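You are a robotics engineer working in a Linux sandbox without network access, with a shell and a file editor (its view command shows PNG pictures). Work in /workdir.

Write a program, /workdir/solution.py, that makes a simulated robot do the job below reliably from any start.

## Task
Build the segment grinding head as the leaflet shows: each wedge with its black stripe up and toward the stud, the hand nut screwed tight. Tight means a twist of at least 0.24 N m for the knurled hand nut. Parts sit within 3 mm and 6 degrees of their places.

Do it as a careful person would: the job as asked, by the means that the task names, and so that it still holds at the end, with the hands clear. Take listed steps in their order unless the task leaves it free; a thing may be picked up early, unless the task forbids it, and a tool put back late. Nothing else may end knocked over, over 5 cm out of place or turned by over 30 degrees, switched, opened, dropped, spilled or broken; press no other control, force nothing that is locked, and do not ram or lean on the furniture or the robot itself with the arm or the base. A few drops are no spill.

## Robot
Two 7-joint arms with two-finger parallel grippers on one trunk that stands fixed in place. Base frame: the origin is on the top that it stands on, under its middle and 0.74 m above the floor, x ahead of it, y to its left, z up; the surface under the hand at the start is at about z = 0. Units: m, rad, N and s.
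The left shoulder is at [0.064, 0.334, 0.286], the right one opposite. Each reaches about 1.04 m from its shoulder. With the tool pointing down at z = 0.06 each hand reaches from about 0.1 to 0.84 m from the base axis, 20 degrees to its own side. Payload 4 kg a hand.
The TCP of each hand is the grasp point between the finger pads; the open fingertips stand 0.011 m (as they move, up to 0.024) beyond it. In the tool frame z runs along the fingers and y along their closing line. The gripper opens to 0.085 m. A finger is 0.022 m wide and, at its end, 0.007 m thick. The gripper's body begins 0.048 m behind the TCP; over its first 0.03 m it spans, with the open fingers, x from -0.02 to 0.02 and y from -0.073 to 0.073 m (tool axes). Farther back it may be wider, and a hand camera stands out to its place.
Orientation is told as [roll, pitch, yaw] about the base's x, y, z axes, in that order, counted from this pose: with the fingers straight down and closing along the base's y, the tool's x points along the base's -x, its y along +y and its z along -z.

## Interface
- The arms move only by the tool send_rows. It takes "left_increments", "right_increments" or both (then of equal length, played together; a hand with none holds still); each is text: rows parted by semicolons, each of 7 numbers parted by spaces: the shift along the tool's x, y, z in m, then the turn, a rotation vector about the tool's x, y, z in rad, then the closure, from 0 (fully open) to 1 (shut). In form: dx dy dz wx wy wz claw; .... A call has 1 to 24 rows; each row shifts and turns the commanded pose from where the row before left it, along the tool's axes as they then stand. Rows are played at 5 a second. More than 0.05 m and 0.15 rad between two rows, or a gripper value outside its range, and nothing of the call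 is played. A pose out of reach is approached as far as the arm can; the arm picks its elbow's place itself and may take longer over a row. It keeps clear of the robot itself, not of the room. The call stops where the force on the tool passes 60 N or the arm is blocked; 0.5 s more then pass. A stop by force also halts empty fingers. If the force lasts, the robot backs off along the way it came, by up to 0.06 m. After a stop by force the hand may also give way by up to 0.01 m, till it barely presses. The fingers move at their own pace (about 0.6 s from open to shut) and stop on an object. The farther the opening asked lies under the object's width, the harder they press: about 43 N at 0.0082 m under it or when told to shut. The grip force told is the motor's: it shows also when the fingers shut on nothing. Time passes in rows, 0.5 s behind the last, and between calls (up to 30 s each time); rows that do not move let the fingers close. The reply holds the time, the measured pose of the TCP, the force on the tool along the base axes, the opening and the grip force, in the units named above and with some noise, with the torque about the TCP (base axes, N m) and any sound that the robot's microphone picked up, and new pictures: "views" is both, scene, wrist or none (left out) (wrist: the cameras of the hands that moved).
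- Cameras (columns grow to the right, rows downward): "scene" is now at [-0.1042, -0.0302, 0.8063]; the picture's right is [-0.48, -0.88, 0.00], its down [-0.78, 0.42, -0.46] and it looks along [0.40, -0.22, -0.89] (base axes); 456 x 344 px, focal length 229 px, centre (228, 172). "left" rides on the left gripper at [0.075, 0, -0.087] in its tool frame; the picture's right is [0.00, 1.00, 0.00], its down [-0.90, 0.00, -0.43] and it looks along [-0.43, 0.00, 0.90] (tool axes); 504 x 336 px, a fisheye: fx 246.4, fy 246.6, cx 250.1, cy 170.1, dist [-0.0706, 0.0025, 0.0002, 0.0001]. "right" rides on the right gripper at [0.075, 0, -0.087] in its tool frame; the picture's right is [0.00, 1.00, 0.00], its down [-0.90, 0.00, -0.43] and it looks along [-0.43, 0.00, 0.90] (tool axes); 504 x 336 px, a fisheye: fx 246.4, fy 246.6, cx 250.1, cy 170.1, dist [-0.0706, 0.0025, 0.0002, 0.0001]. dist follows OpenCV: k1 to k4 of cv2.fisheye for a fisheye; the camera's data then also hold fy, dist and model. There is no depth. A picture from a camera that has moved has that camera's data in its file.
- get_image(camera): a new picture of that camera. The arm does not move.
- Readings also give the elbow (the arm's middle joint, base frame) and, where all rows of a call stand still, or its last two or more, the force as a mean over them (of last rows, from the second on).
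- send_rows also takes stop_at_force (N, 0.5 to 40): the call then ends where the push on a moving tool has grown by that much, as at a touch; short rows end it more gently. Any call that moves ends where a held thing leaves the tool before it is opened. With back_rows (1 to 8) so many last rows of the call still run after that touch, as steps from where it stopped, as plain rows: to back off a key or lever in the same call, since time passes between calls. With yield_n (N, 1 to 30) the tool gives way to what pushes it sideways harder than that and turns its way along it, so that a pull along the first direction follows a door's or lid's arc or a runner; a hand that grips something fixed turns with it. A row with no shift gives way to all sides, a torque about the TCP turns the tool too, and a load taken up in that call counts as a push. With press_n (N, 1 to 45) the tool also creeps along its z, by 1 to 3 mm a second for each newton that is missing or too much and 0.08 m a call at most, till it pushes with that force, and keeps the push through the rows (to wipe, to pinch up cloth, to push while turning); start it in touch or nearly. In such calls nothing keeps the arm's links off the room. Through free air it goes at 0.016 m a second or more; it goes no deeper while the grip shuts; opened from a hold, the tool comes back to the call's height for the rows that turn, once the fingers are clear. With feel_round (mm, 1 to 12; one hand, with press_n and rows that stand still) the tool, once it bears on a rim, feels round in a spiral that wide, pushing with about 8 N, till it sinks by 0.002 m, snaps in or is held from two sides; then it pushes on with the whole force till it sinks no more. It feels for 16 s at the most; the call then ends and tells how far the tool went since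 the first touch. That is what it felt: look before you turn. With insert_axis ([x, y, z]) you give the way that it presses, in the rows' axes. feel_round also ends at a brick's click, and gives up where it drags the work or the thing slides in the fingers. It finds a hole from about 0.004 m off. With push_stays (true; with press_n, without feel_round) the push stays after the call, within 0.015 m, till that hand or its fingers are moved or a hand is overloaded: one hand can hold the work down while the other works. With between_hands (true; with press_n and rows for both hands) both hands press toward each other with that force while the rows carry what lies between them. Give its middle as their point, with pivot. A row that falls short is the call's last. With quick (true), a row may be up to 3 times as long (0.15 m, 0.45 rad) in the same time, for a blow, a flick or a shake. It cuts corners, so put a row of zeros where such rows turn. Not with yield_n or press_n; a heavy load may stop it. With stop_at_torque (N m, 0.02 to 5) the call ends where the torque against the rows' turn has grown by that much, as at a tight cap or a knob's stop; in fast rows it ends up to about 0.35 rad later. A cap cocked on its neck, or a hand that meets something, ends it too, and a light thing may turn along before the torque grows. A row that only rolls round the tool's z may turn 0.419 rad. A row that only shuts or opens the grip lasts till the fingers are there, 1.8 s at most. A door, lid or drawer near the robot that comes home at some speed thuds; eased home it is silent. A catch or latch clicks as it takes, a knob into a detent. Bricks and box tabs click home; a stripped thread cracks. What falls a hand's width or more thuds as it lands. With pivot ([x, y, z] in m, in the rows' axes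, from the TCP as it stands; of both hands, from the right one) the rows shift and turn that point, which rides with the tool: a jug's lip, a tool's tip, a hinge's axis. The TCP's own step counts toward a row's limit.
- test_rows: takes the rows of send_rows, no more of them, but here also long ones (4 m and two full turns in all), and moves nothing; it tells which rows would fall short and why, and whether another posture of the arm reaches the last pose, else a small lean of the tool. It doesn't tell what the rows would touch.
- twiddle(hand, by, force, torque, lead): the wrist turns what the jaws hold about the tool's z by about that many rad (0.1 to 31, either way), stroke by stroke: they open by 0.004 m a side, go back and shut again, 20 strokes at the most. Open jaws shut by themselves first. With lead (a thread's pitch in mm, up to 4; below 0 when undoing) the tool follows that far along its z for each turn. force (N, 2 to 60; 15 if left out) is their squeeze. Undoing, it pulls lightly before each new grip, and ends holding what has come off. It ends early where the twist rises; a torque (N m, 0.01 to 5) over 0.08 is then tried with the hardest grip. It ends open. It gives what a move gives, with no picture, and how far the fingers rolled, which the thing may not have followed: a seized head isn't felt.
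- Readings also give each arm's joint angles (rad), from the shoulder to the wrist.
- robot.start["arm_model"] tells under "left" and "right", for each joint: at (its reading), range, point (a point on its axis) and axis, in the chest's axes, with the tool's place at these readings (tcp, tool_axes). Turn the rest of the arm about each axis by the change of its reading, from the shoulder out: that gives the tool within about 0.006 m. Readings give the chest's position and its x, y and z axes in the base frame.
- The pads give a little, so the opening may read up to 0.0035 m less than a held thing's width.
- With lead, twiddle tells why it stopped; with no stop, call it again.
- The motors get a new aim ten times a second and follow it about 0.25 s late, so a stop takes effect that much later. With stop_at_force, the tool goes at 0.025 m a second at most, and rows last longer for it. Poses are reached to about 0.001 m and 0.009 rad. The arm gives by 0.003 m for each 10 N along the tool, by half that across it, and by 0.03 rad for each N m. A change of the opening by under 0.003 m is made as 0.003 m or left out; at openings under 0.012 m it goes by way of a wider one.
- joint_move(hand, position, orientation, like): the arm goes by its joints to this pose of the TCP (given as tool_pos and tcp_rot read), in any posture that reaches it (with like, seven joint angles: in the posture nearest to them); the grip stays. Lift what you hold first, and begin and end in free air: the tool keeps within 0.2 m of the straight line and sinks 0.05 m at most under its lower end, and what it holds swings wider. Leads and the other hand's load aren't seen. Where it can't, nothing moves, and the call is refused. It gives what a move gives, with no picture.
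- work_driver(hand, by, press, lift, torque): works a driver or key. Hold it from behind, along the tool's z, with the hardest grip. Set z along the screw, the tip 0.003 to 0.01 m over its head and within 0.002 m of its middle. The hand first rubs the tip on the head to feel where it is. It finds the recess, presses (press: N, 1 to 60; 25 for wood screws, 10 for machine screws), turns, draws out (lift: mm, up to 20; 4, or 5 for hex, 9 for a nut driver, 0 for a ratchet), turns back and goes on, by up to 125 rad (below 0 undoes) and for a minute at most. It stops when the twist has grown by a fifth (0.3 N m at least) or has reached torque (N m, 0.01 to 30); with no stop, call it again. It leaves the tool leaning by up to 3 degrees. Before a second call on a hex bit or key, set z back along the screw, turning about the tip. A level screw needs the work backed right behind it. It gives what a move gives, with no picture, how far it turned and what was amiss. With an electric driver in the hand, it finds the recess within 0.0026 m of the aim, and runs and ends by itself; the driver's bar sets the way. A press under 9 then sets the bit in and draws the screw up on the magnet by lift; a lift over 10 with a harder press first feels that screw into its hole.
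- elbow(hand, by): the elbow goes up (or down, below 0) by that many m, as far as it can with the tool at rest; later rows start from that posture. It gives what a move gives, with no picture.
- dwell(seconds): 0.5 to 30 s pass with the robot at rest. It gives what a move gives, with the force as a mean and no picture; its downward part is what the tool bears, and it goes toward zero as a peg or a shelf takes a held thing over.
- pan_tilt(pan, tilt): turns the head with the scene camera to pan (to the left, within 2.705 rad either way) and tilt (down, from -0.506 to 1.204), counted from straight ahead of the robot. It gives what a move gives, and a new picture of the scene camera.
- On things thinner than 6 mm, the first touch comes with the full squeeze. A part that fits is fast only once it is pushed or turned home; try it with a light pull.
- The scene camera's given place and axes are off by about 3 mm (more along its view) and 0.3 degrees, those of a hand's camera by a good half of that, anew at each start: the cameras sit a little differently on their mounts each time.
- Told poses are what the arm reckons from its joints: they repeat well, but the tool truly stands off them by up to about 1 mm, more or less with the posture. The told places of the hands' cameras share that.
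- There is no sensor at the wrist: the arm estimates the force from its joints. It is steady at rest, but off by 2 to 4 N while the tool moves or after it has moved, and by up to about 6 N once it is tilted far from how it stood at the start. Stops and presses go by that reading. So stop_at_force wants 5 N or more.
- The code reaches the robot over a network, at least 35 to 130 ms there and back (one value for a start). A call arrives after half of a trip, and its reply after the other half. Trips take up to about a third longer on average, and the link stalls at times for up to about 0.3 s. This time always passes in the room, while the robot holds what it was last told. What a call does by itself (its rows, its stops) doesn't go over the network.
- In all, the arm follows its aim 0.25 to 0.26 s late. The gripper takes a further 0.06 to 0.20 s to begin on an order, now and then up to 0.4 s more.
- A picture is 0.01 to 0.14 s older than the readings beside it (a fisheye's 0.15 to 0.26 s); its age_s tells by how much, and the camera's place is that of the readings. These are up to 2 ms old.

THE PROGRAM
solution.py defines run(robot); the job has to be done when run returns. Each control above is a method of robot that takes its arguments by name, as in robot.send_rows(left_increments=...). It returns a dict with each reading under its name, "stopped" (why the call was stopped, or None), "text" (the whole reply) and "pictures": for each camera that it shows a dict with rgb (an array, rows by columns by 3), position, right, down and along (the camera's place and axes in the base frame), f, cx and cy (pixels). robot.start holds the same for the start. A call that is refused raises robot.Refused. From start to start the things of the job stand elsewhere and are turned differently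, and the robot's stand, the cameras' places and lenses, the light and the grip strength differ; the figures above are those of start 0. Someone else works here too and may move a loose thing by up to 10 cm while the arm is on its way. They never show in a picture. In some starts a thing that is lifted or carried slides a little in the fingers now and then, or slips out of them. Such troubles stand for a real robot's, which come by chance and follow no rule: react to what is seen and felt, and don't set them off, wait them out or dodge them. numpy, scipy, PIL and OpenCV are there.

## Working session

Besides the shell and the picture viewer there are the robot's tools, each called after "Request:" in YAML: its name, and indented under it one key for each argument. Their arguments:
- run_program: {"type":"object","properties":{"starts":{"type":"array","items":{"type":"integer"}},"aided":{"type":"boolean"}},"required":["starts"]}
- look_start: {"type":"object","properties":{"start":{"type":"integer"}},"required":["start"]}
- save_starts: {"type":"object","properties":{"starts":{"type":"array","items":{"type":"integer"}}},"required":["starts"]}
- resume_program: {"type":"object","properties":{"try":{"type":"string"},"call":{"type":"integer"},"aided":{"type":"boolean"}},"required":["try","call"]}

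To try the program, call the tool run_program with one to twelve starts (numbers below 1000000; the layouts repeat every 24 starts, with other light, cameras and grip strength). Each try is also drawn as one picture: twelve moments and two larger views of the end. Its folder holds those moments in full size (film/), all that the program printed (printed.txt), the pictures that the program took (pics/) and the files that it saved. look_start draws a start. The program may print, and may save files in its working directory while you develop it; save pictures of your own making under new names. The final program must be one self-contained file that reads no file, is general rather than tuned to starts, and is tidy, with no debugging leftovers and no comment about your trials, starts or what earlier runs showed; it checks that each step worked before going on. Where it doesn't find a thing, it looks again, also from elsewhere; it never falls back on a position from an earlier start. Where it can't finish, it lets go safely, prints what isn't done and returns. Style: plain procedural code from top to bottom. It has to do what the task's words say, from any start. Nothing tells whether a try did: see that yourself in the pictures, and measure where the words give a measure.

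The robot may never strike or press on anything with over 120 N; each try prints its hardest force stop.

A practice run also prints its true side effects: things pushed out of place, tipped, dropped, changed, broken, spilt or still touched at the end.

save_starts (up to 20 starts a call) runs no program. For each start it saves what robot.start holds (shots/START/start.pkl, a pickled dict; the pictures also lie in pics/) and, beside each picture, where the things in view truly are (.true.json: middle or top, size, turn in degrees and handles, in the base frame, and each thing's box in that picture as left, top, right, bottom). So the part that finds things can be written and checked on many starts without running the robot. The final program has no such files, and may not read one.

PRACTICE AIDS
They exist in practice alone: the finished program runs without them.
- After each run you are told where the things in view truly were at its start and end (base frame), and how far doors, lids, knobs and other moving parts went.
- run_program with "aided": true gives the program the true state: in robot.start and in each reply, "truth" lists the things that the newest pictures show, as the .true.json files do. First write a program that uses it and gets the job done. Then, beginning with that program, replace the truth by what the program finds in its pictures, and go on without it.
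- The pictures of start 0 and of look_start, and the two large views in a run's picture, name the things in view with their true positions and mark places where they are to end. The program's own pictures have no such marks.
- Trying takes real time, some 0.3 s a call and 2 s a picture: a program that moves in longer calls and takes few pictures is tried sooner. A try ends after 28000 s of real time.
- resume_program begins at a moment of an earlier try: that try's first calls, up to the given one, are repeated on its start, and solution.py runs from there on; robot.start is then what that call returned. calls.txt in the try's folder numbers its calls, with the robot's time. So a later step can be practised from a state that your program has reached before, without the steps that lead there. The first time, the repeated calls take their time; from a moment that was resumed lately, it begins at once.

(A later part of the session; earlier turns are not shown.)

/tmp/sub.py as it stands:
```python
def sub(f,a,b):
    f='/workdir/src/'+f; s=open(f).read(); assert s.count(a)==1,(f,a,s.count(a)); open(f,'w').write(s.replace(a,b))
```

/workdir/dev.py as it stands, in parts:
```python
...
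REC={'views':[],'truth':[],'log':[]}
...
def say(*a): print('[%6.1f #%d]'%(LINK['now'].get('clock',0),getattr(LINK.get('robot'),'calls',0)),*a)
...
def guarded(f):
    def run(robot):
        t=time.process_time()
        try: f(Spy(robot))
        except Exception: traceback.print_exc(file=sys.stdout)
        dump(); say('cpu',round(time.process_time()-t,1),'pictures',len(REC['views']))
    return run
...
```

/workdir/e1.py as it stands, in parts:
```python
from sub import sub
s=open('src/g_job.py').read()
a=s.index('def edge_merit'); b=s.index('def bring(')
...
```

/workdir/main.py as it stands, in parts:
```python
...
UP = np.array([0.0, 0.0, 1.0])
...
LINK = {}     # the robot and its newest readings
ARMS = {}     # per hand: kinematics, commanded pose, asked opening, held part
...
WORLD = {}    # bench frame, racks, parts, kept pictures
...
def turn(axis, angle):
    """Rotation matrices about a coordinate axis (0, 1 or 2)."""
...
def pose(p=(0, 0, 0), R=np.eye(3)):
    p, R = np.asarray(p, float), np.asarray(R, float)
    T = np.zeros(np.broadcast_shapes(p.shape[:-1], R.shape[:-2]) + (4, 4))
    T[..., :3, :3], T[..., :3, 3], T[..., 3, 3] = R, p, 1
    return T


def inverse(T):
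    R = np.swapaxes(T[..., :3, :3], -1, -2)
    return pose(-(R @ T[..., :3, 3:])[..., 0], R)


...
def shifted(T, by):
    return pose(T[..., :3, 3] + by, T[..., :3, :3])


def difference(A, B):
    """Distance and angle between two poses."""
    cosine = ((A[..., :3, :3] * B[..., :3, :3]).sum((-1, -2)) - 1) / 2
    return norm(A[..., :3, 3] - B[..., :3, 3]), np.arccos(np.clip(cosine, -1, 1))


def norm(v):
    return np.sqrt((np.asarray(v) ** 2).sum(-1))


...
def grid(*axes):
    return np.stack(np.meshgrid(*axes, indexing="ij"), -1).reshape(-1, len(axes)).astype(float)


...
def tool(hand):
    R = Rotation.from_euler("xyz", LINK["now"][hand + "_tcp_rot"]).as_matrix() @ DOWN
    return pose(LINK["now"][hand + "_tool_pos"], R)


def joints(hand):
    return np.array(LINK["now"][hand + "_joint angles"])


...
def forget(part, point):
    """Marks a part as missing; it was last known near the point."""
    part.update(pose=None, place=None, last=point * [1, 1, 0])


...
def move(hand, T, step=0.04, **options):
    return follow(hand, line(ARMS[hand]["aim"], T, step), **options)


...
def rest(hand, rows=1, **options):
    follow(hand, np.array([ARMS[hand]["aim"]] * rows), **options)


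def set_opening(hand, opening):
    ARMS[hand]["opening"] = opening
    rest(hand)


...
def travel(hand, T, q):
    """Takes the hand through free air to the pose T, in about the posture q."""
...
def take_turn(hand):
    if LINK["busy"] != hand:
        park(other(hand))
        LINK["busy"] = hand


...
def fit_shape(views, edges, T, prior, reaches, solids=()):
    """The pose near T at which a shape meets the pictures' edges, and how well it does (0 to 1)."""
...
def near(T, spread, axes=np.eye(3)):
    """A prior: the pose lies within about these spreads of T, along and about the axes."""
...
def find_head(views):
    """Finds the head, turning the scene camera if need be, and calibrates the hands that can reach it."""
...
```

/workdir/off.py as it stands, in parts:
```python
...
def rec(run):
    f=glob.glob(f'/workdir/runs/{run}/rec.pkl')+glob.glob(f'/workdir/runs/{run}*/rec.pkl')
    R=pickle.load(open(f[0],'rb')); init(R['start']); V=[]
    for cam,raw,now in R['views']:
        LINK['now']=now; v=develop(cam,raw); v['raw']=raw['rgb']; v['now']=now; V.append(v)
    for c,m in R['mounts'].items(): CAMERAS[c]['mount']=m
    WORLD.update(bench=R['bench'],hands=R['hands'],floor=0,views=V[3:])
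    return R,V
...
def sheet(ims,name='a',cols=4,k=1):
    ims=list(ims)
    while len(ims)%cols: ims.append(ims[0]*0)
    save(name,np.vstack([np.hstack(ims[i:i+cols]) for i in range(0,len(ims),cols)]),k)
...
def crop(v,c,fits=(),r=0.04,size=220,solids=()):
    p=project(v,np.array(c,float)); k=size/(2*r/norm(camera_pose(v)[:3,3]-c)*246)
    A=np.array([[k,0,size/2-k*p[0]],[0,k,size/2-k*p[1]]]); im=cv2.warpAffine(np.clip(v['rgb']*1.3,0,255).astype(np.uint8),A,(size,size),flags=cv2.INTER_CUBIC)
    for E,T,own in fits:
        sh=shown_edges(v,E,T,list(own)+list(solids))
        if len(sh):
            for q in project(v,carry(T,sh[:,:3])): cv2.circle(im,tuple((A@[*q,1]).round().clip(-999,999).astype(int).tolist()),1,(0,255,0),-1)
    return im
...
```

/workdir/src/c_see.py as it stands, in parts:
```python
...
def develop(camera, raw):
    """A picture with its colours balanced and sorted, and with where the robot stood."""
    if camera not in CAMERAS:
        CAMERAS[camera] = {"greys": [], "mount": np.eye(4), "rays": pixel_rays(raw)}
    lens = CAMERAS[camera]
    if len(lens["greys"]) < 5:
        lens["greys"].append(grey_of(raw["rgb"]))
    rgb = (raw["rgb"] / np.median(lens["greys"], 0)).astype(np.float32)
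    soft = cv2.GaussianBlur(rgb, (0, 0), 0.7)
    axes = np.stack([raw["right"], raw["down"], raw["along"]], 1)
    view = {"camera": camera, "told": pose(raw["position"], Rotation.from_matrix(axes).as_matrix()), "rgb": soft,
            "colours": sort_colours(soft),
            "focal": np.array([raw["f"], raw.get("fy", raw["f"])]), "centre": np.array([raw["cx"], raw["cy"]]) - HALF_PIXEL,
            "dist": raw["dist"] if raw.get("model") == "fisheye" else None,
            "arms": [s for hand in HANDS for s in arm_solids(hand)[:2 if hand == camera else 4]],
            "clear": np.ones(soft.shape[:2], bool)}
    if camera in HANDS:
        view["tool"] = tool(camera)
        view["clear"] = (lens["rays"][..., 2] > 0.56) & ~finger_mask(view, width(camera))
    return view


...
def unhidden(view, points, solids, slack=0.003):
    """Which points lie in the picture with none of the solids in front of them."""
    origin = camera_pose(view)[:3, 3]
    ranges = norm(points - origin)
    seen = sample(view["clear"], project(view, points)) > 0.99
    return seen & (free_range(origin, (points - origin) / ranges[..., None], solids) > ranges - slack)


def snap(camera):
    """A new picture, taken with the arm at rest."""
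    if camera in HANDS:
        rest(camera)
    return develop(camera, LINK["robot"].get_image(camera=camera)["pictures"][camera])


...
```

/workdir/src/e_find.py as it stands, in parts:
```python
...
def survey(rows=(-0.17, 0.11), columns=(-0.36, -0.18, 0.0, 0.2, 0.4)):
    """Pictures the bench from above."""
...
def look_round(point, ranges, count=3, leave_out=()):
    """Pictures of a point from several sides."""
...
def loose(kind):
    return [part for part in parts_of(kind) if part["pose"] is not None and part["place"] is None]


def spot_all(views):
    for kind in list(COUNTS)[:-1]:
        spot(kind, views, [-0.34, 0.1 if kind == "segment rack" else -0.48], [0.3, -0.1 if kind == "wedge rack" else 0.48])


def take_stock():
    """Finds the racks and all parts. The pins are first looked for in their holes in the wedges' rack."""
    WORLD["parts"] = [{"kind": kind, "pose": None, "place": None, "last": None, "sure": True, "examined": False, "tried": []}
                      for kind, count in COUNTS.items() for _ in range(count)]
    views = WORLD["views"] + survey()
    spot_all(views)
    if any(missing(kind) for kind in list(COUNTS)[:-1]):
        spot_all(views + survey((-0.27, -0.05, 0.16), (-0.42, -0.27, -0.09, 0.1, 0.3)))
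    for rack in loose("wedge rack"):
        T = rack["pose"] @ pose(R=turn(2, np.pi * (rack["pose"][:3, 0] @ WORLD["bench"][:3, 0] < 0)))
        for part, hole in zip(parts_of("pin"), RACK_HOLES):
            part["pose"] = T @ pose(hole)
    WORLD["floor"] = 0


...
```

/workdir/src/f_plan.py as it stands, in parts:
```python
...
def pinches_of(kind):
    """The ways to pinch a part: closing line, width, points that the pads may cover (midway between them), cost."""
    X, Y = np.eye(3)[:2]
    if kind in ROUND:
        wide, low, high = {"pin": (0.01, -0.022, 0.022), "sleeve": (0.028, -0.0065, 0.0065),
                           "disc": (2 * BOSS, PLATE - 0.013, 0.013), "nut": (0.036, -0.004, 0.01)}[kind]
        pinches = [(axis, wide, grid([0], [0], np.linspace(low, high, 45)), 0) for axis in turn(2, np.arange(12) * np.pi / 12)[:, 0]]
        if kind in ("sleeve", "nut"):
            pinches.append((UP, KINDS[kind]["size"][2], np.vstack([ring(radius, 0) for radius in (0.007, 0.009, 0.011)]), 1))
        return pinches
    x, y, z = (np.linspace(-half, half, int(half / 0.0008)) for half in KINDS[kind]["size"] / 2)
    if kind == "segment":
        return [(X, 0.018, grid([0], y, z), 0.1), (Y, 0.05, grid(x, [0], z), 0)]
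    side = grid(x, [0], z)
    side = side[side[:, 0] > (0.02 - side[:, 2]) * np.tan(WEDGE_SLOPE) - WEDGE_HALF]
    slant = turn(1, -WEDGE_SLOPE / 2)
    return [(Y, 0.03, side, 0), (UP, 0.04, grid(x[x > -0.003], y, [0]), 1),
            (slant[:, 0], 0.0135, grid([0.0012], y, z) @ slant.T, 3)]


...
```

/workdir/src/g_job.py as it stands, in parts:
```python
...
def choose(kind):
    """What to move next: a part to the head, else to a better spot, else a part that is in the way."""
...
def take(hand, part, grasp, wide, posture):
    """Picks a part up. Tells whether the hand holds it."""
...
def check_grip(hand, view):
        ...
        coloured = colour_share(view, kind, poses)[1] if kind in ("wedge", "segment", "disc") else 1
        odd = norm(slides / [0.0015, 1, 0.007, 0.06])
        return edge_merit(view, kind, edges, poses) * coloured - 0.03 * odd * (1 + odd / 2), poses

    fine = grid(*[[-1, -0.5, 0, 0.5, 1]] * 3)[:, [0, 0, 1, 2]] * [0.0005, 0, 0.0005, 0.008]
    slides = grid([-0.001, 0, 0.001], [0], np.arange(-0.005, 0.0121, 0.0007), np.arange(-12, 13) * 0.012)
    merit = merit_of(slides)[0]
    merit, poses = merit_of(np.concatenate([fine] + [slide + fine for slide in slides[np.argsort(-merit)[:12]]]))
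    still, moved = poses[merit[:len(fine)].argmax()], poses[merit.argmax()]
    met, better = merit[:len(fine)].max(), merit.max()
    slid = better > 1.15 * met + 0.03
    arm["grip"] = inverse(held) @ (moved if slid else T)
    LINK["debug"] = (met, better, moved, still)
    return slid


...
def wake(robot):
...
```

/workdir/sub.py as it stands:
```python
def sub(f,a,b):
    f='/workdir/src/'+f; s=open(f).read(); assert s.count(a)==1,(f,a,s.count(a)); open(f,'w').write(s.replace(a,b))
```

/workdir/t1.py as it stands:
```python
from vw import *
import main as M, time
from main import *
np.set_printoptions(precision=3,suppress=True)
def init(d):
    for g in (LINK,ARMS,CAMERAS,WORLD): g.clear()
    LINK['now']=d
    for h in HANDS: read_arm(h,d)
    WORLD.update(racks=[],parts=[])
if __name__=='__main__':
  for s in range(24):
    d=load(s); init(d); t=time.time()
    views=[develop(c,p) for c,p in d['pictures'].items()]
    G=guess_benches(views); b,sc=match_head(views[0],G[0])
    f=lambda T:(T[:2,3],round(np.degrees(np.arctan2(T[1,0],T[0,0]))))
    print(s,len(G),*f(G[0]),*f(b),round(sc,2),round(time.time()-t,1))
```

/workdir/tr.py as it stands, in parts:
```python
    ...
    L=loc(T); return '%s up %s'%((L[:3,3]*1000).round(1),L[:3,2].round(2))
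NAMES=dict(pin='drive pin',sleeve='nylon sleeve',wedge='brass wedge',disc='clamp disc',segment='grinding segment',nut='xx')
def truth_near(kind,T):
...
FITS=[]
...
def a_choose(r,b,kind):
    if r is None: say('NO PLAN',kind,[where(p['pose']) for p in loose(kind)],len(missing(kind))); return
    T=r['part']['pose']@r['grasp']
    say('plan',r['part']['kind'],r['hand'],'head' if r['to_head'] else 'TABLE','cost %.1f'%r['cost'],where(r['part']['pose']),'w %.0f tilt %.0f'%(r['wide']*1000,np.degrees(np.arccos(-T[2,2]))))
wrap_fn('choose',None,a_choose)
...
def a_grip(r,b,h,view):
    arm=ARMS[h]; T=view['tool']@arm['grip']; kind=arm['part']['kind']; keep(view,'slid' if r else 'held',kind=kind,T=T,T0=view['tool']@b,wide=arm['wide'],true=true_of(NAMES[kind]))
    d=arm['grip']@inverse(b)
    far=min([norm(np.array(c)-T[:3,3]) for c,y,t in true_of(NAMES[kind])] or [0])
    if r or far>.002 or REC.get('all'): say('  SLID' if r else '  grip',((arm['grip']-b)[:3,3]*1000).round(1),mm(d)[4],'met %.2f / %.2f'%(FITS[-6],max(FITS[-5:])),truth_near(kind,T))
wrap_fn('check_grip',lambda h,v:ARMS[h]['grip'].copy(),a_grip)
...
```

```bash
cd /workdir; python - <<'E'
from sub import sub
sub('g_job.py','''    still, moved = poses[merit[:len(fine)].argmax()], poses[merit.argmax()]
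    met, better = merit[:len(fine)].max(), merit.max()
    slid = better > 1.15 * met + 0.03
    arm["grip"] = inverse(held) @ (moved if slid else T)
    LINK["debug"] = (met, better, moved, still)
    return slid
''','''    off, turned = difference(poses[merit.argmax()], T)
    slid = merit.max() > 1.15 * merit[:len(fine)].max() + 0.03 and (off > 0.0022 or turned > 0.035)
    if slid:
        arm["grip"] = inverse(held) @ poses[merit.argmax()]
    return slid
''')
sub('f_plan.py','(X, 0.018, grid([0], y, z), 0.1)','(X, 0.018, grid([0], y, z), 0.6)')
sub('e_find.py','''    views = WORLD["views"] + survey()
    spot_all(views)
''','''    WORLD["views"] += survey()
    views = WORLD["views"]
    spot_all(views)
''')
sub('c_see.py','''        view["tool"] = tool(camera)
''','''        view.update(tool=tool(camera), posture=joints(camera))
''')
s=open('tr.py').read()
s=s.replace(""",'met %.2f / %.2f'%(FITS[-6],max(FITS[-5:]))""","").replace("np.degrees(np.arccos(-T[2,2]))","np.degrees(np.arccos(min(1,-T[2,2])))")
open('tr.py','w').write(s)
E
./build.sh; grep -n "twist\|rolled" runs/014_start4/printed.txt | cut -c1-900; cat > solution.py <<'E'
from tr import *
REC['loud']=True
def job(robot):
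    M.find_head(M.wake(robot)); M.take_stock()
    rnd=np.random.default_rng(int(abs(WORLD['bench'][0,3])*1e5))
    REC['ref']=[v['index'] for v in WORLD['views']]; REC['drops']=[]
    for n in range(2):
        plan=M.choose('pin'); h=plan['hand']; part=plan['part']; M.take_turn(h); P0=part['pose'].copy()
        if not M.take(h,part,plan['grasp'],plan['wide'],plan['posture']):
            say('slipped by itself')
        else:
            T=P0@plan['grasp']
            if n==0: by=np.r_[rnd.normal(0,.001,2),rnd.uniform(.03,.09)]; M.move(h,shifted(T,by))
            else: by=(WORLD['bench'][:3,3]-P0[:3,3])*[1,1,0]*rnd.uniform(0,1)+.12*UP; M.move(h,shifted(T,by))
            ARMS[h]['part']=None; M.set_opening(h,.02); M.rest(h,10); M.forget(part,tool(h)[:3,3])
        pt=tool(h)[:3,3]*[1,1,0]
        M.move(h,shifted(ARMS[h]['aim'],.05*UP))
        def cost(v): return norm(v['told'][:3,3]-pt)+9*(not unhidden(v,pt[None],[])[0])
        again=[]
        for v in sorted(WORLD['views'],key=cost)[:5]:
            M.take_turn(v['camera'])
            if M.travel(v['camera'],v['tool'],v['posture']): again.append((v['index'],M.snap(v['camera'])['index']))
        tr=[t for T in REC['truth'][-5:] for t in T if 'pin' in t['name']]; tr=list({tuple(t['centre']):t for t in tr}.values())
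        say('dropped at',pt,[(t['centre'],t['tilt'],t['yaw']) for t in tr])
        wide=[v['index'] for v in M.look_round(pt+.02*UP,[.26,.31,.38])]
        others=[p['pose'][:3,3] for p in loose('pin')]+[np.array(d['true']['centre']) for d in REC['drops']]
        t=max(tr,key=lambda t:min(norm(np.array(t['centre'])-o) for o in others))
        close=[v['index'] for v in M.look_round(np.array(t['centre']),[.17,.21,.26,.32])]
        REC['drops'].append(dict(pt=pt,again=again,wide=wide,close=close,true=t,all=tr,parts=[dict(p) for p in WORLD['parts']]))
run=guarded(job)
E
```

```text
346:None {'stopped': None, 'clock': 1609.7, 'head pan, tilt': [-0.536, 0.955], 'fingers rolled': 17.104, 'strokes': 6} _pos: [0.3446, -0.425, 0.1315]
358:fingers rolled: 17.104
360:None {'stopped': None, 'clock': 1669.4, 'head pan, tilt': [-0.536, 0.955], 'fingers rolled': 12.566, 'strokes': 5} _pos: [0.3448, -0.4253, 0.1296]
372:fingers rolled: 12.566
374:[1669.4 #1274]   stop: twiddle the twist at the wrist rose to the torque asked for 
375:the twist at the wrist rose to the torque asked for {'stopped': 'the twist at the wrist rose to the torque asked for', 'clock': 1723.6, 'head pan, tilt': [-0.536, 0.955], 'fingers rolled': 8.604, 'strokes': 5} 0.216]
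386:fingers rolled: 8.604
388:stopped: the twist at the wrist rose to the torque asked for
```

Request:
run_program:
  starts: [7,8,15,10]
  aided: true

```text
start 7: the program crashed; ended at 0 s after 0 calls; force stops 0; side effects: none; picture: runs/015_start7/film.png
truly, at the start (base frame, m): grinding segment middle [0.332, -0.362, 0.043], turned 25.0 degrees; brass wedge middle [0.089, -0.512, 0.02], turned 173.0 degrees; grinding segment middle [0.435, -0.459, 0.043], turned -102.0 degrees; brass wedge middle [0.107, -0.811, 0.02], turned -60.0 degrees; grinding segment middle [0.171, -0.41, 0.043], turned -35.0 degrees; brass wedge middle [0.383, -0.792, 0.02], turned 89.0 degrees; grinding segment middle [0.139, -0.311, 0.043], turned -148.0 degrees; brass wedge middle [0.294, -0.818, 0.02], turned -155.0 degrees; grinding segment middle [0.276, -0.343, 0.043], turned -38.0 degrees; brass wedge middle [0.136, -0.611, 0.02], turned 62.0 degrees; grinding segment middle [0.487, -0.209, 0.043], turned 16.0 degrees; brass wedge middle [0.228, -0.571, 0.02], turned -67.0 degrees; drive pin middle [0.244, -0.697, 0.029], turned 178.0 degrees; drive pin middle [0.304, -0.699, 0.029], turned 178.0 degrees; nylon sleeve middle [0.133, -0.728, 0.007], turned -131.0 degrees; clamp disc middle [0.214, -0.109, 0.013], turned -173.0 degrees
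truly, at the end (base frame, m): grinding segment middle [0.332, -0.362, 0.043], turned 25.0 degrees; brass wedge middle [0.089, -0.512, 0.02], turned 173.0 degrees; grinding segment middle [0.435, -0.459, 0.043], turned -102.0 degrees; brass wedge middle [0.107, -0.811, 0.02], turned -60.0 degrees; grinding segment middle [0.171, -0.41, 0.043], turned -35.0 degrees; brass wedge middle [0.383, -0.792, 0.02], turned 89.0 degrees; grinding segment middle [0.139, -0.311, 0.043], turned -148.0 degrees; brass wedge middle [0.294, -0.818, 0.02], turned -155.0 degrees; grinding segment middle [0.276, -0.343, 0.043], turned -38.0 degrees; brass wedge middle [0.136, -0.611, 0.02], turned 62.0 degrees; grinding segment middle [0.487, -0.209, 0.043], turned 16.0 degrees; brass wedge middle [0.228, -0.571, 0.02], turned -67.0 degrees; drive pin middle [0.244, -0.697, 0.029], turned 178.0 degrees; drive pin middle [0.304, -0.699, 0.029], turned 178.0 degrees; nylon sleeve middle [0.133, -0.728, 0.007], turned -131.0 degrees; clamp disc middle [0.214, -0.109, 0.013], turned -173.0 degrees
Traceback (most recent call last):
  File "solution.py", line 1, in <module>
    from tr import *
ModuleNotFoundError: No module named 'tr'

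start 8: the program crashed; ended at 0 s after 0 calls; force stops 0; side effects: none; picture: runs/015_start8/film.png
truly, at the start (base frame, m): grinding segment middle [0.214, -0.484, 0.043], turned -162.0 degrees; brass wedge middle [0.112, -0.719, 0.02], turned 76.0 degrees; grinding segment middle [0.321, -0.298, 0.009], turned -32.0 degrees; brass wedge middle [0.464, -0.766, 0.02], turned -34.0 degrees; grinding segment middle [0.195, -0.281, 0.043], turned -152.0 degrees; brass wedge middle [0.125, -0.629, 0.02], turned 27.0 degrees; grinding segment middle [0.418, -0.026, 0.043], turned -153.0 degrees; brass wedge middle [0.293, -0.76, 0.02], turned -174.0 degrees; grinding segment middle [0.205, -0.396, 0.043], turned 155.0 degrees; brass wedge middle [0.205, -0.573, 0.02], turned -145.0 degrees; grinding segment middle [0.473, -0.304, 0.043], turned 61.0 degrees; brass wedge middle [0.488, -0.516, 0.02], turned 29.0 degrees; drive pin middle [0.309, -0.672, 0.029], turned -179.0 degrees; drive pin middle [0.369, -0.671, 0.029], turned -179.0 degrees; nylon sleeve middle [0.493, -0.453, 0.007], turned -17.0 degrees; clamp disc middle [0.245, -0.083, 0.013], turned -5.0 degrees
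truly, at the end (base frame, m): grinding segment middle [0.214, -0.484, 0.043], turned -162.0 degrees; brass wedge middle [0.112, -0.719, 0.02], turned 76.0 degrees; grinding segment middle [0.321, -0.298, 0.009], turned -32.0 degrees; brass wedge middle [0.464, -0.766, 0.02], turned -34.0 degrees; grinding segment middle [0.195, -0.281, 0.043], turned -152.0 degrees; brass wedge middle [0.125, -0.629, 0.02], turned 27.0 degrees; grinding segment middle [0.418, -0.026, 0.043], turned -153.0 degrees; brass wedge middle [0.293, -0.76, 0.02], turned -174.0 degrees; grinding segment middle [0.205, -0.396, 0.043], turned 155.0 degrees; brass wedge middle [0.205, -0.573, 0.02], turned -145.0 degrees; grinding segment middle [0.473, -0.304, 0.043], turned 61.0 degrees; brass wedge middle [0.488, -0.516, 0.02], turned 29.0 degrees; drive pin middle [0.309, -0.672, 0.029], turned -179.0 degrees; drive pin middle [0.369, -0.671, 0.029], turned -179.0 degrees; nylon sleeve middle [0.493, -0.453, 0.007], turned -17.0 degrees; clamp disc middle [0.245, -0.083, 0.013], turned -5.0 degrees
Traceback (most recent call last):
  File "solution.py", line 1, in <module>
    from tr import *
ModuleNotFoundError: No module named 'tr'

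start 15: the program crashed; ended at 0 s after 0 calls; force stops 0; side effects: none; picture: runs/015_start15/film.png
truly, at the start (base frame, m): grinding segment middle [0.263, 0.244, 0.043], turned -104.0 degrees; brass wedge middle [0.103, -0.225, 0.02], turned -47.0 degrees; grinding segment middle [0.122, 0.043, 0.043], turned -86.0 degrees; brass wedge middle [0.422, 0.233, 0.02], turned -15.0 degrees; grinding segment middle [0.155, 0.176, 0.043], turned -15.0 degrees; brass wedge middle [0.307, -0.264, 0.02], turned -155.0 degrees; grinding segment middle [0.1, 0.101, 0.043], turned 180.0 degrees; brass wedge middle [0.089, 0.243, 0.02], turned 24.0 degrees; grinding segment middle [0.422, 0.134, 0.043], turned -163.0 degrees; brass wedge middle [0.179, 0.242, 0.02], turned -177.0 degrees; grinding segment middle [0.134, 0.426, 0.043], turned 91.0 degrees; brass wedge middle [0.338, 0.25, 0.02], turned 116.0 degrees; drive pin middle [0.125, -0.126, 0.029], turned -179.0 degrees; drive pin middle [0.185, -0.125, 0.029], turned -179.0 degrees; nylon sleeve middle [0.18, -0.211, 0.007], turned 68.0 degrees; clamp disc middle [0.375, 0.477, 0.013], turned -82.0 degrees
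truly, at the end (base frame, m): grinding segment middle [0.263, 0.244, 0.043], turned -104.0 degrees; brass wedge middle [0.103, -0.225, 0.02], turned -47.0 degrees; grinding segment middle [0.122, 0.043, 0.043], turned -86.0 degrees; brass wedge middle [0.422, 0.233, 0.02], turned -15.0 degrees; grinding segment middle [0.155, 0.176, 0.043], turned -15.0 degrees; brass wedge middle [0.307, -0.264, 0.02], turned -155.0 degrees; grinding segment middle [0.1, 0.101, 0.043], turned 180.0 degrees; brass wedge middle [0.089, 0.243, 0.02], turned 24.0 degrees; grinding segment middle [0.422, 0.134, 0.043], turned -163.0 degrees; brass wedge middle [0.179, 0.242, 0.02], turned -177.0 degrees; grinding segment middle [0.134, 0.426, 0.043], turned 91.0 degrees; brass wedge middle [0.338, 0.25, 0.02], turned 116.0 degrees; drive pin middle [0.125, -0.126, 0.029], turned -179.0 degrees; drive pin middle [0.185, -0.125, 0.029], turned -179.0 degrees; nylon sleeve middle [0.18, -0.211, 0.007], turned 68.0 degrees; clamp disc middle [0.375, 0.477, 0.013], turned -82.0 degrees
Traceback (most recent call last):
  File "solution.py", line 1, in <module>
    from tr import *
ModuleNotFoundError: No module named 'tr'

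start 10: the program crashed; ended at 0 s after 0 calls; force stops 0; side effects: none; picture: runs/015_start10/film.png
truly, at the start (base frame, m): grinding segment middle [0.348, -0.196, 0.043], turned -87.0 degrees; brass wedge middle [0.313, -0.773, 0.02], turned 85.0 degrees; grinding segment middle [0.056, -0.452, 0.043], turned -85.0 degrees; brass wedge middle [0.041, -0.584, 0.02], turned -173.0 degrees; grinding segment middle [0.32, -0.152, 0.043], turned -97.0 degrees; brass wedge middle [0.077, -0.642, 0.02], turned -108.0 degrees; grinding segment middle [0.373, -0.455, 0.043], turned -161.0 degrees; brass wedge middle [0.012, -0.813, 0.02], turned 126.0 degrees; grinding segment middle [0.314, -0.361, 0.043], turned 152.0 degrees; brass wedge middle [0.12, -0.548, 0.02], turned -132.0 degrees; grinding segment middle [0.379, -0.565, 0.043], turned -109.0 degrees; brass wedge middle [0.144, -0.746, 0.02], turned 95.0 degrees; drive pin middle [0.232, -0.694, 0.029], turned 179.0 degrees; nylon sleeve middle [0.254, -0.782, 0.007], turned 12.0 degrees; clamp disc middle [0.194, -0.115, 0.013], turned -22.0 degrees; knurled hand nut middle [0.08, -0.732, 0.01], turned 15.0 degrees
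truly, at the end (base frame, m): grinding segment middle [0.348, -0.196, 0.043], turned -87.0 degrees; brass wedge middle [0.313, -0.773, 0.02], turned 85.0 degrees; grinding segment middle [0.056, -0.452, 0.043], turned -85.0 degrees; brass wedge middle [0.041, -0.584, 0.02], turned -173.0 degrees; grinding segment middle [0.32, -0.152, 0.043], turned -97.0 degrees; brass wedge middle [0.077, -0.642, 0.02], turned -108.0 degrees; grinding segment middle [0.373, -0.455, 0.043], turned -161.0 degrees; brass wedge middle [0.012, -0.813, 0.02], turned 126.0 degrees; grinding segment middle [0.314, -0.361, 0.043], turned 152.0 degrees; brass wedge middle [0.12, -0.548, 0.02], turned -132.0 degrees; grinding segment middle [0.379, -0.565, 0.043], turned -109.0 degrees; brass wedge middle [0.144, -0.746, 0.02], turned 95.0 degrees; drive pin middle [0.232, -0.694, 0.029], turned 179.0 degrees; nylon sleeve middle [0.254, -0.782, 0.007], turned 12.0 degrees; clamp disc middle [0.194, -0.115, 0.013], turned -22.0 degrees; knurled hand nut middle [0.08, -0.732, 0.01], turned 15.0 degrees
Traceback (most recent call last):
  File "solution.py", line 1, in <module>
    from tr import *
ModuleNotFoundError: No module named 'tr'
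```

```bash
cd /workdir; sed -i '1i import sys; sys.path.insert(0,"/workdir")' solution.py; sed -i "s/nut='xx'/nut='hand nut'/" tr.py; python -c "import solution"; cp solution.py exp_drop.py; sed -n 346,390p runs/014_start4/printed.txt | grep -v "joint\|elbow\|chest" | cut -c1-200
```

```text
None {'stopped': None, 'clock': 1609.7, 'head pan, tilt': [-0.536, 0.955], 'fingers rolled': 17.104, 'strokes': 6} _pos: [0.3446, -0.425, 0.1315]
right_tcp_rot: [0.004, -0.005, -1.395]
right_ft_force: [-1.4, 0.3, 0.4]
right_mean force: [-1.19, 0.57, 0.65]
right_moment: [-0.01, -0.16, 0.02]
right_gripper_width: 0.0531
right_gripper_force: 0.0
head pan, tilt: [-0.536, 0.955]
fingers rolled: 17.104
strokes: 6
None {'stopped': None, 'clock': 1669.4, 'head pan, tilt': [-0.536, 0.955], 'fingers rolled': 12.566, 'strokes': 5} _pos: [0.3448, -0.4253, 0.1296]
right_tcp_rot: [-0.005, -0.011, -1.4]
right_ft_force: [-0.7, 0.3, 0.8]
right_mean force: [-0.7, 0.17, 0.96]
right_moment: [0.04, -0.18, -0.06]
right_gripper_width: 0.0525
right_gripper_force: 0.1
head pan, tilt: [-0.536, 0.955]
fingers rolled: 12.566
strokes: 5
[1669.4 #1274]   stop: twiddle the twist at the wrist rose to the torque asked for 
the twist at the wrist rose to the torque asked for {'stopped': 'the twist at the wrist rose to the torque asked for', 'clock': 1723.6, 'head pan, tilt': [-0.536, 0.955], 'fingers rolled': 8.604, 'str
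right_ft_force: [-0.5, 1.3, -0.1]
right_mean force: [-0.31, 1.43, -0.13]
right_moment: [-0.08, -0.13, 0.04]
right_gripper_width: 0.0525
right_gripper_force: 0.0
head pan, tilt: [-0.536, 0.955]
fingers rolled: 8.604
strokes: 5
stopped: the twist at the wrist rose to the torque asked for
[1727.2 #1279]   jm right
[1729.3 #1280]   jm right
```

Request:
run_program:
  starts: [7,8,15,10]
  aided: true

```text
start 7: the program ran to its end; ended at 206 s after 174 calls; force stops 0; side effects: none; picture: runs/016_start7/film.png
truly, at the start (base frame, m): grinding segment middle [0.332, -0.362, 0.043], turned 25.0 degrees; brass wedge middle [0.089, -0.512, 0.02], turned 173.0 degrees; grinding segment middle [0.435, -0.459, 0.043], turned -102.0 degrees; brass wedge middle [0.107, -0.811, 0.02], turned -60.0 degrees; grinding segment middle [0.171, -0.41, 0.043], turned -35.0 degrees; brass wedge middle [0.383, -0.792, 0.02], turned 89.0 degrees; grinding segment middle [0.139, -0.311, 0.043], turned -148.0 degrees; brass wedge middle [0.294, -0.818, 0.02], turned -155.0 degrees; grinding segment middle [0.276, -0.343, 0.043], turned -38.0 degrees; brass wedge middle [0.136, -0.611, 0.02], turned 62.0 degrees; grinding segment middle [0.487, -0.209, 0.043], turned 16.0 degrees; brass wedge middle [0.228, -0.571, 0.02], turned -67.0 degrees; drive pin middle [0.244, -0.697, 0.029], turned 178.0 degrees; drive pin middle [0.304, -0.699, 0.029], turned 178.0 degrees; nylon sleeve middle [0.133, -0.728, 0.007], turned -131.0 degrees; clamp disc middle [0.214, -0.109, 0.013], turned -173.0 degrees
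truly, at the end (base frame, m): grinding segment middle [0.332, -0.362, 0.043], turned 25.0 degrees; brass wedge middle [0.089, -0.512, 0.02], turned 173.0 degrees; grinding segment middle [0.435, -0.459, 0.043], turned -102.0 degrees; brass wedge middle [0.107, -0.811, 0.02], turned -60.0 degrees; grinding segment middle [0.171, -0.41, 0.043], turned -35.0 degrees; brass wedge middle [0.383, -0.792, 0.02], turned 89.0 degrees; grinding segment middle [0.139, -0.311, 0.043], turned -148.0 degrees; brass wedge middle [0.294, -0.818, 0.02], turned -155.0 degrees; grinding segment middle [0.276, -0.343, 0.043], turned -38.0 degrees; brass wedge middle [0.136, -0.611, 0.02], turned 62.0 degrees; grinding segment middle [0.487, -0.209, 0.043], turned 16.0 degrees; brass wedge middle [0.228, -0.571, 0.02], turned -67.0 degrees; drive pin middle [0.285, -0.519, 0.079], turned 178.0 degrees; drive pin middle [0.303, -0.699, 0.029], turned 168.0 degrees; nylon sleeve middle [0.133, -0.728, 0.007], turned -131.0 degrees; clamp disc middle [0.214, -0.109, 0.013], turned -173.0 degrees
[  23.3 #18] survey
[  26.3 #21]   jm right
[  58.1 #59] stock {'segment rack': (0, 1)} ['right']
[  58.1 #59] plan pin right head cost 1.0 [   9.7 -223.3   28.5] up [ 0. -0.  1.] w 10 tilt 0
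[  81.2 #63]   confirm 0.51 [ 0.2  1.1 -0. ] TRUE off [ 0.2 -2.6  0.5] tilt 0 (mine 0)
[  91.5 #70]   FORGET pin by job [   9. -224.  120.]
[ 111.8 #91] dropped at [ 0.3033 -0.6984  0.    ] [([0.244, -0.697, 0.029], 0, 178.0), ([0.303, -0.699, 0.029], 0, 168.0)]
[ 131.6 #115] plan pin right head cost 0.9 [ -50.3 -221.7   28.5] up [ 0. -0.  1.] w 10 tilt 0
[ 134.6 #119]   confirm 0.45 [-0.8  0.4 -0. ] TRUE off [ 1.2 -1.6  0.5] tilt 0 (mine 0)
[ 146.0 #126]   FORGET pin by job [-10. -44. 177.]
[ 180.3 #148] dropped at [ 0.2846 -0.5181  0.    ] [([0.285, -0.519, 0.079], 0, 178.0), ([0.303, -0.699, 0.029], 0, 168.0)]
[ 187.2 #155]   jm right
[ 189.5 #156]   jm right
[ 205.5 #174] cpu 23.5 pictures 41

start 8: the program ran to its end; ended at 215 s after 178 calls; force stops 0; side effects: none; picture: runs/016_start8/film.png
truly, at the start (base frame, m): grinding segment middle [0.214, -0.484, 0.043], turned -162.0 degrees; brass wedge middle [0.112, -0.719, 0.02], turned 76.0 degrees; grinding segment middle [0.321, -0.298, 0.009], turned -32.0 degrees; brass wedge middle [0.464, -0.766, 0.02], turned -34.0 degrees; grinding segment middle [0.195, -0.281, 0.043], turned -152.0 degrees; brass wedge middle [0.125, -0.629, 0.02], turned 27.0 degrees; grinding segment middle [0.418, -0.026, 0.043], turned -153.0 degrees; brass wedge middle [0.293, -0.76, 0.02], turned -174.0 degrees; grinding segment middle [0.205, -0.396, 0.043], turned 155.0 degrees; brass wedge middle [0.205, -0.573, 0.02], turned -145.0 degrees; grinding segment middle [0.473, -0.304, 0.043], turned 61.0 degrees; brass wedge middle [0.488, -0.516, 0.02], turned 29.0 degrees; drive pin middle [0.309, -0.672, 0.029], turned -179.0 degrees; drive pin middle [0.369, -0.671, 0.029], turned -179.0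 degrees; nylon sleeve middle [0.493, -0.453, 0.007], turned -17.0 degrees; clamp disc middle [0.245, -0.083, 0.013], turned -5.0 degrees
truly, at the end (base frame, m): grinding segment middle [0.214, -0.484, 0.043], turned -162.0 degrees; brass wedge middle [0.112, -0.719, 0.02], turned 76.0 degrees; grinding segment middle [0.321, -0.298, 0.009], turned -32.0 degrees; brass wedge middle [0.464, -0.766, 0.02], turned -34.0 degrees; grinding segment middle [0.195, -0.281, 0.043], turned -152.0 degrees; brass wedge middle [0.125, -0.629, 0.02], turned 27.0 degrees; grinding segment middle [0.418, -0.026, 0.043], turned -153.0 degrees; brass wedge middle [0.293, -0.76, 0.02], turned -174.0 degrees; grinding segment middle [0.205, -0.396, 0.043], turned 155.0 degrees; brass wedge middle [0.205, -0.573, 0.02], turned -145.0 degrees; grinding segment middle [0.473, -0.304, 0.043], turned 61.0 degrees; brass wedge middle [0.488, -0.516, 0.02], turned 29.0 degrees; drive pin middle [0.312, -0.662, 0.041], turned -180.0 degrees; drive pin middle [0.352, -0.671, 0.023], turned -88.0 degrees; nylon sleeve middle [0.493, -0.453, 0.007], turned -17.0 degrees; clamp disc middle [0.245, -0.083, 0.013], turned -5.0 degrees
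[  24.1 #19] survey
[  27.2 #22]   jm right
[  60.5 #59]   jm right
[  63.6 #61] stock {'wedge': (0, 1)} ['right']
[  63.6 #61] plan pin right head cost 0.9 [  24.1 -246.4   28.5] up [-0.  0.  1.] w 10 tilt 0
[  79.8 #65]   confirm 0.59 [-0.9  1.3 -0. ] TRUE off [ 0.  -1.   0.5] tilt 0 (mine 0)
[  90.1 #72]   FORGET pin by job [  26. -246.   94.]
[ 116.5 #94] dropped at [ 0.3714 -0.6712  0.    ] [([0.309, -0.672, 0.029], 0, -179.0), ([0.352, -0.672, 0.023], 90, -88.0)]
[ 118.8 #97]   jm right
[ 130.5 #106]   jm right
[ 149.0 #120] plan pin right head cost 0.6 [ -35.9 -247.5   28.5] up [-0.  0.  1.] w 10 tilt 0
[ 151.4 #124]   confirm 0.61 [-1.2  1.3 -0. ] TRUE off [ 0.3 -0.8  0.5] tilt 0 (mine 0)
[ 162.5 #132]   FORGET pin by job [ -34. -237.  170.]
[ 184.6 #153] dropped at [ 0.3117 -0.6622  0.    ] [([0.312, -0.662, 0.041], 0, -180.0), ([0.352, -0.671, 0.023], 90, -88.0)]
[ 214.5 #178] cpu 17.4 pictures 41

start 15: the program ran to its end; ended at 343 s after 222 calls; force stops 0; side effects: none; picture: runs/016_start15/film.png
truly, at the start (base frame, m): grinding segment middle [0.263, 0.244, 0.043], turned -104.0 degrees; brass wedge middle [0.103, -0.225, 0.02], turned -47.0 degrees; grinding segment middle [0.122, 0.043, 0.043], turned -86.0 degrees; brass wedge middle [0.422, 0.233, 0.02], turned -15.0 degrees; grinding segment middle [0.155, 0.176, 0.043], turned -15.0 degrees; brass wedge middle [0.307, -0.264, 0.02], turned -155.0 degrees; grinding segment middle [0.1, 0.101, 0.043], turned 180.0 degrees; brass wedge middle [0.089, 0.243, 0.02], turned 24.0 degrees; grinding segment middle [0.422, 0.134, 0.043], turned -163.0 degrees; brass wedge middle [0.179, 0.242, 0.02], turned -177.0 degrees; grinding segment middle [0.134, 0.426,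 0.043], turned 91.0 degrees; brass wedge middle [0.338, 0.25, 0.02], turned 116.0 degrees; drive pin middle [0.125, -0.126, 0.029], turned -179.0 degrees; drive pin middle [0.185, -0.125, 0.029], turned -179.0 degrees; nylon sleeve middle [0.18, -0.211, 0.007], turned 68.0 degrees; clamp disc middle [0.375, 0.477, 0.013], turned -82.0 degrees
truly, at the end (base frame, m): grinding segment middle [0.263, 0.244, 0.043], turned -104.0 degrees; brass wedge middle [0.103, -0.225, 0.02], turned -47.0 degrees; grinding segment middle [0.122, 0.043, 0.043], turned -86.0 degrees; brass wedge middle [0.422, 0.233, 0.02], turned -15.0 degrees; grinding segment middle [0.155, 0.176, 0.043], turned -15.0 degrees; brass wedge middle [0.307, -0.264, 0.02], turned -155.0 degrees; grinding segment middle [0.1, 0.101, 0.043], turned 180.0 degrees; brass wedge middle [0.089, 0.243, 0.02], turned 24.0 degrees; grinding segment middle [0.422, 0.134, 0.043], turned -163.0 degrees; brass wedge middle [0.179, 0.242, 0.02], turned -177.0 degrees; grinding segment middle [0.134, 0.426, 0.043], turned 91.0 degrees; brass wedge middle [0.338, 0.25, 0.02], turned 116.0 degrees; drive pin middle [0.261, 0.075, 0.079], turned 168.0 degrees; drive pin middle [0.186, -0.126, 0.029], turned 131.0 degrees; nylon sleeve middle [0.18, -0.211, 0.007], turned 68.0 degrees; clamp disc middle [0.375, 0.477, 0.013], turned -82.0 degrees
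[  44.3 #25]   jm right
[  56.1 #34]   jm right
[  63.6 #40] survey
[ 108.0 #83] stock {'wedge': (0, 2)} ['left', 'right']
[ 108.0 #83] plan pin left head cost 0.8 [-110.2 -249.9   28.5] up [-0.  0.  1.] w 10 tilt 0
[ 141.4 #87]   confirm 0.58 [ 0.6 -0.3 -0. ] TRUE off [-0.4  0.4  0.5] tilt 0 (mine 0)
[ 153.1 #94]   FORGET pin by job [-112. -248.  100.]
[ 180.6 #114]   jm right
[ 190.1 #119]   jm right
[ 193.8 #121] dropped at [ 0.1835 -0.1228  0.    ] [([0.125, -0.126, 0.029], 0, -179.0), ([0.186, -0.126, 0.029], 0, 131.0)]
[ 226.3 #146] plan pin right head cost 1.7 [-170.2 -250.8   28.5] up [-0.  0.  1.] w 10 tilt 15
[ 229.2 #149]   jm right
[ 233.0 #151]   confirm 0.47 [-1.3  0.3 -0. ] TRUE off [ 1.4 -0.3  0.5] tilt 0 (mine 0)
[ 244.2 #158]   FORGET pin by job [-30. -49. 176.]
[ 281.2 #181]   jm right
[ 284.5 #182]   jm right
[ 302.4 #190]   jm left
[ 305.5 #191]   jm left
[ 316.9 #195]   jm right
[ 319.2 #196]   jm right
[ 322.1 #198] dropped at [0.2644 0.0764 0.    ] [([0.261, 0.075, 0.079], 0, 168.0), ([0.186, -0.126, 0.029], 0, 131.0)]
[ 343.3 #222] cpu 35.7 pictures 45

start 10: the program ran to its end; ended at 324 s after 247 calls; force stops 0; side effects: none; picture: runs/016_start10/film.png
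truly, at the start (base frame, m): grinding segment middle [0.348, -0.196, 0.043], turned -87.0 degrees; brass wedge middle [0.313, -0.773, 0.02], turned 85.0 degrees; grinding segment middle [0.056, -0.452, 0.043], turned -85.0 degrees; brass wedge middle [0.041, -0.584, 0.02], turned -173.0 degrees; grinding segment middle [0.32, -0.152, 0.043], turned -97.0 degrees; brass wedge middle [0.077, -0.642, 0.02], turned -108.0 degrees; grinding segment middle [0.373, -0.455, 0.043], turned -161.0 degrees; brass wedge middle [0.012, -0.813, 0.02], turned 126.0 degrees; grinding segment middle [0.314, -0.361, 0.043], turned 152.0 degrees; brass wedge middle [0.12, -0.548, 0.02], turned -132.0 degrees; grinding segment middle [0.379, -0.565, 0.043], turned -109.0 degrees; brass wedge middle [0.144, -0.746, 0.02], turned 95.0 degrees; drive pin middle [0.232, -0.694, 0.029], turned 179.0 degrees; nylon sleeve middle [0.254, -0.782, 0.007], turned 12.0 degrees; clamp disc middle [0.194, -0.115, 0.013], turned -22.0 degrees; knurled hand nut middle [0.08, -0.732, 0.01], turned 15.0 degrees
truly, at the end (base frame, m): grinding segment middle [0.348, -0.196, 0.043], turned -87.0 degrees; brass wedge middle [0.313, -0.773, 0.02], turned 85.0 degrees; grinding segment middle [0.056, -0.452, 0.043], turned -85.0 degrees; brass wedge middle [0.041, -0.584, 0.02], turned -173.0 degrees; grinding segment middle [0.32, -0.152, 0.043], turned -97.0 degrees; brass wedge middle [0.077, -0.642, 0.02], turned -108.0 degrees; grinding segment middle [0.373, -0.455, 0.043], turned -161.0 degrees; brass wedge middle [0.012, -0.813, 0.02], turned 126.0 degrees; grinding segment middle [0.314, -0.361, 0.043], turned 152.0 degrees; brass wedge middle [0.12, -0.548, 0.02], turned -132.0 degrees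; grinding segment middle [0.379, -0.565, 0.043], turned -109.0 degrees; brass wedge middle [0.144, -0.746, 0.02], turned 95.0 degrees; drive pin middle [0.219, -0.552, 0.061], turned 161.0 degrees; drive pin middle [0.232, -0.694, 0.029], turned 160.0 degrees; nylon sleeve middle [0.254, -0.782, 0.007], turned 12.0 degrees; clamp disc middle [0.194, -0.115, 0.013], turned -22.0 degrees
[  19.2 #13]   jm right
[  21.3 #14]   jm right
[  28.6 #20] survey
[  66.7 #60] survey
[ 101.1 #64]   jm right
[ 142.6 #109]   jm right
[ 154.1 #115]   jm right
[ 156.8 #116]   jm right
[ 168.9 #126] stock {'segment rack': (0, 1), 'wedge': (0, 2)} ['right']
[ 168.9 #126] plan pin right head cost 1.6 [ -13.1 -219.1   28.6] up [0. 0. 1.] w 10 tilt 0
[ 178.9 #130]   confirm 0.62 [ 0.6  1.1 -0. ] TRUE off [ 0.7 -0.3  0.4] tilt 0 (mine 0)
[ 190.3 #137]   FORGET pin by job [ -14. -219.  109.]
[ 211.8 #158] dropped at [ 0.2301 -0.6949  0.    ] [([0.232, -0.694, 0.029], 0, 160.0), ([0.172, -0.693, 0.029], 0, 179.0)]
[ 233.4 #182] plan pin right head cost 1.5 [ -73.1 -218.3   28.6] up [0. 0. 1.] w 10 tilt 0
[ 237.7 #186]   confirm 0.50 [-0.6  1.2 -0. ] TRUE off [ 1.9 -0.3  0.4] tilt 0 (mine 0)
[ 250.1 #194]   FORGET pin by job [-19. -55. 177.]
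[ 260.3 #199]   jm right
[ 262.5 #200]   jm right
[ 275.1 #209]   jm right
[ 277.4 #210]   jm right
[ 295.9 #220]   jm right
[ 299.7 #221]   jm right
[ 304.1 #223] dropped at [ 0.2254 -0.5306  0.    ] [([0.219, -0.552, 0.061], 90, 161.0), ([0.232, -0.694, 0.029], 0, 160.0)]
[ 324.0 #247] cpu 39.1 pictures 56
```

```bash
cd /workdir; cat > t10.py <<'E'
from off import *
RUNS=['016_start7','016_start8','016_start15','016_start10']
def true_pose(t,views=None):
    T=pose(t['centre'])
    if t['tilt']>45:
        c=[T@pose(R=turn(2,a)@turn(1,np.pi/2)) for a in np.arange(0,np.pi,.1)]
        T=max(c,key=lambda T:fit_shape(views,KINDS['pin']['edges'],T,near(T,[3e-4,3e-4,1e-4,.001,.001,.03]),[1.5])[1])
    return T
if __name__=='__main__':
  ims=[]
  for run in RUNS:
    R,V=rec(run)
    for d in R['drops']:
        c=np.array(d['true']['centre'])
        vs=[V[d['again'][0][1]]]+[V[i] for i in d['close']][:3]
        ims+=[crop(v,c,[],.036,190) for v in (vs*2)[:4]]
  sheet(ims,cols=8)
E
python t10.py
```

```text
(no output)
```

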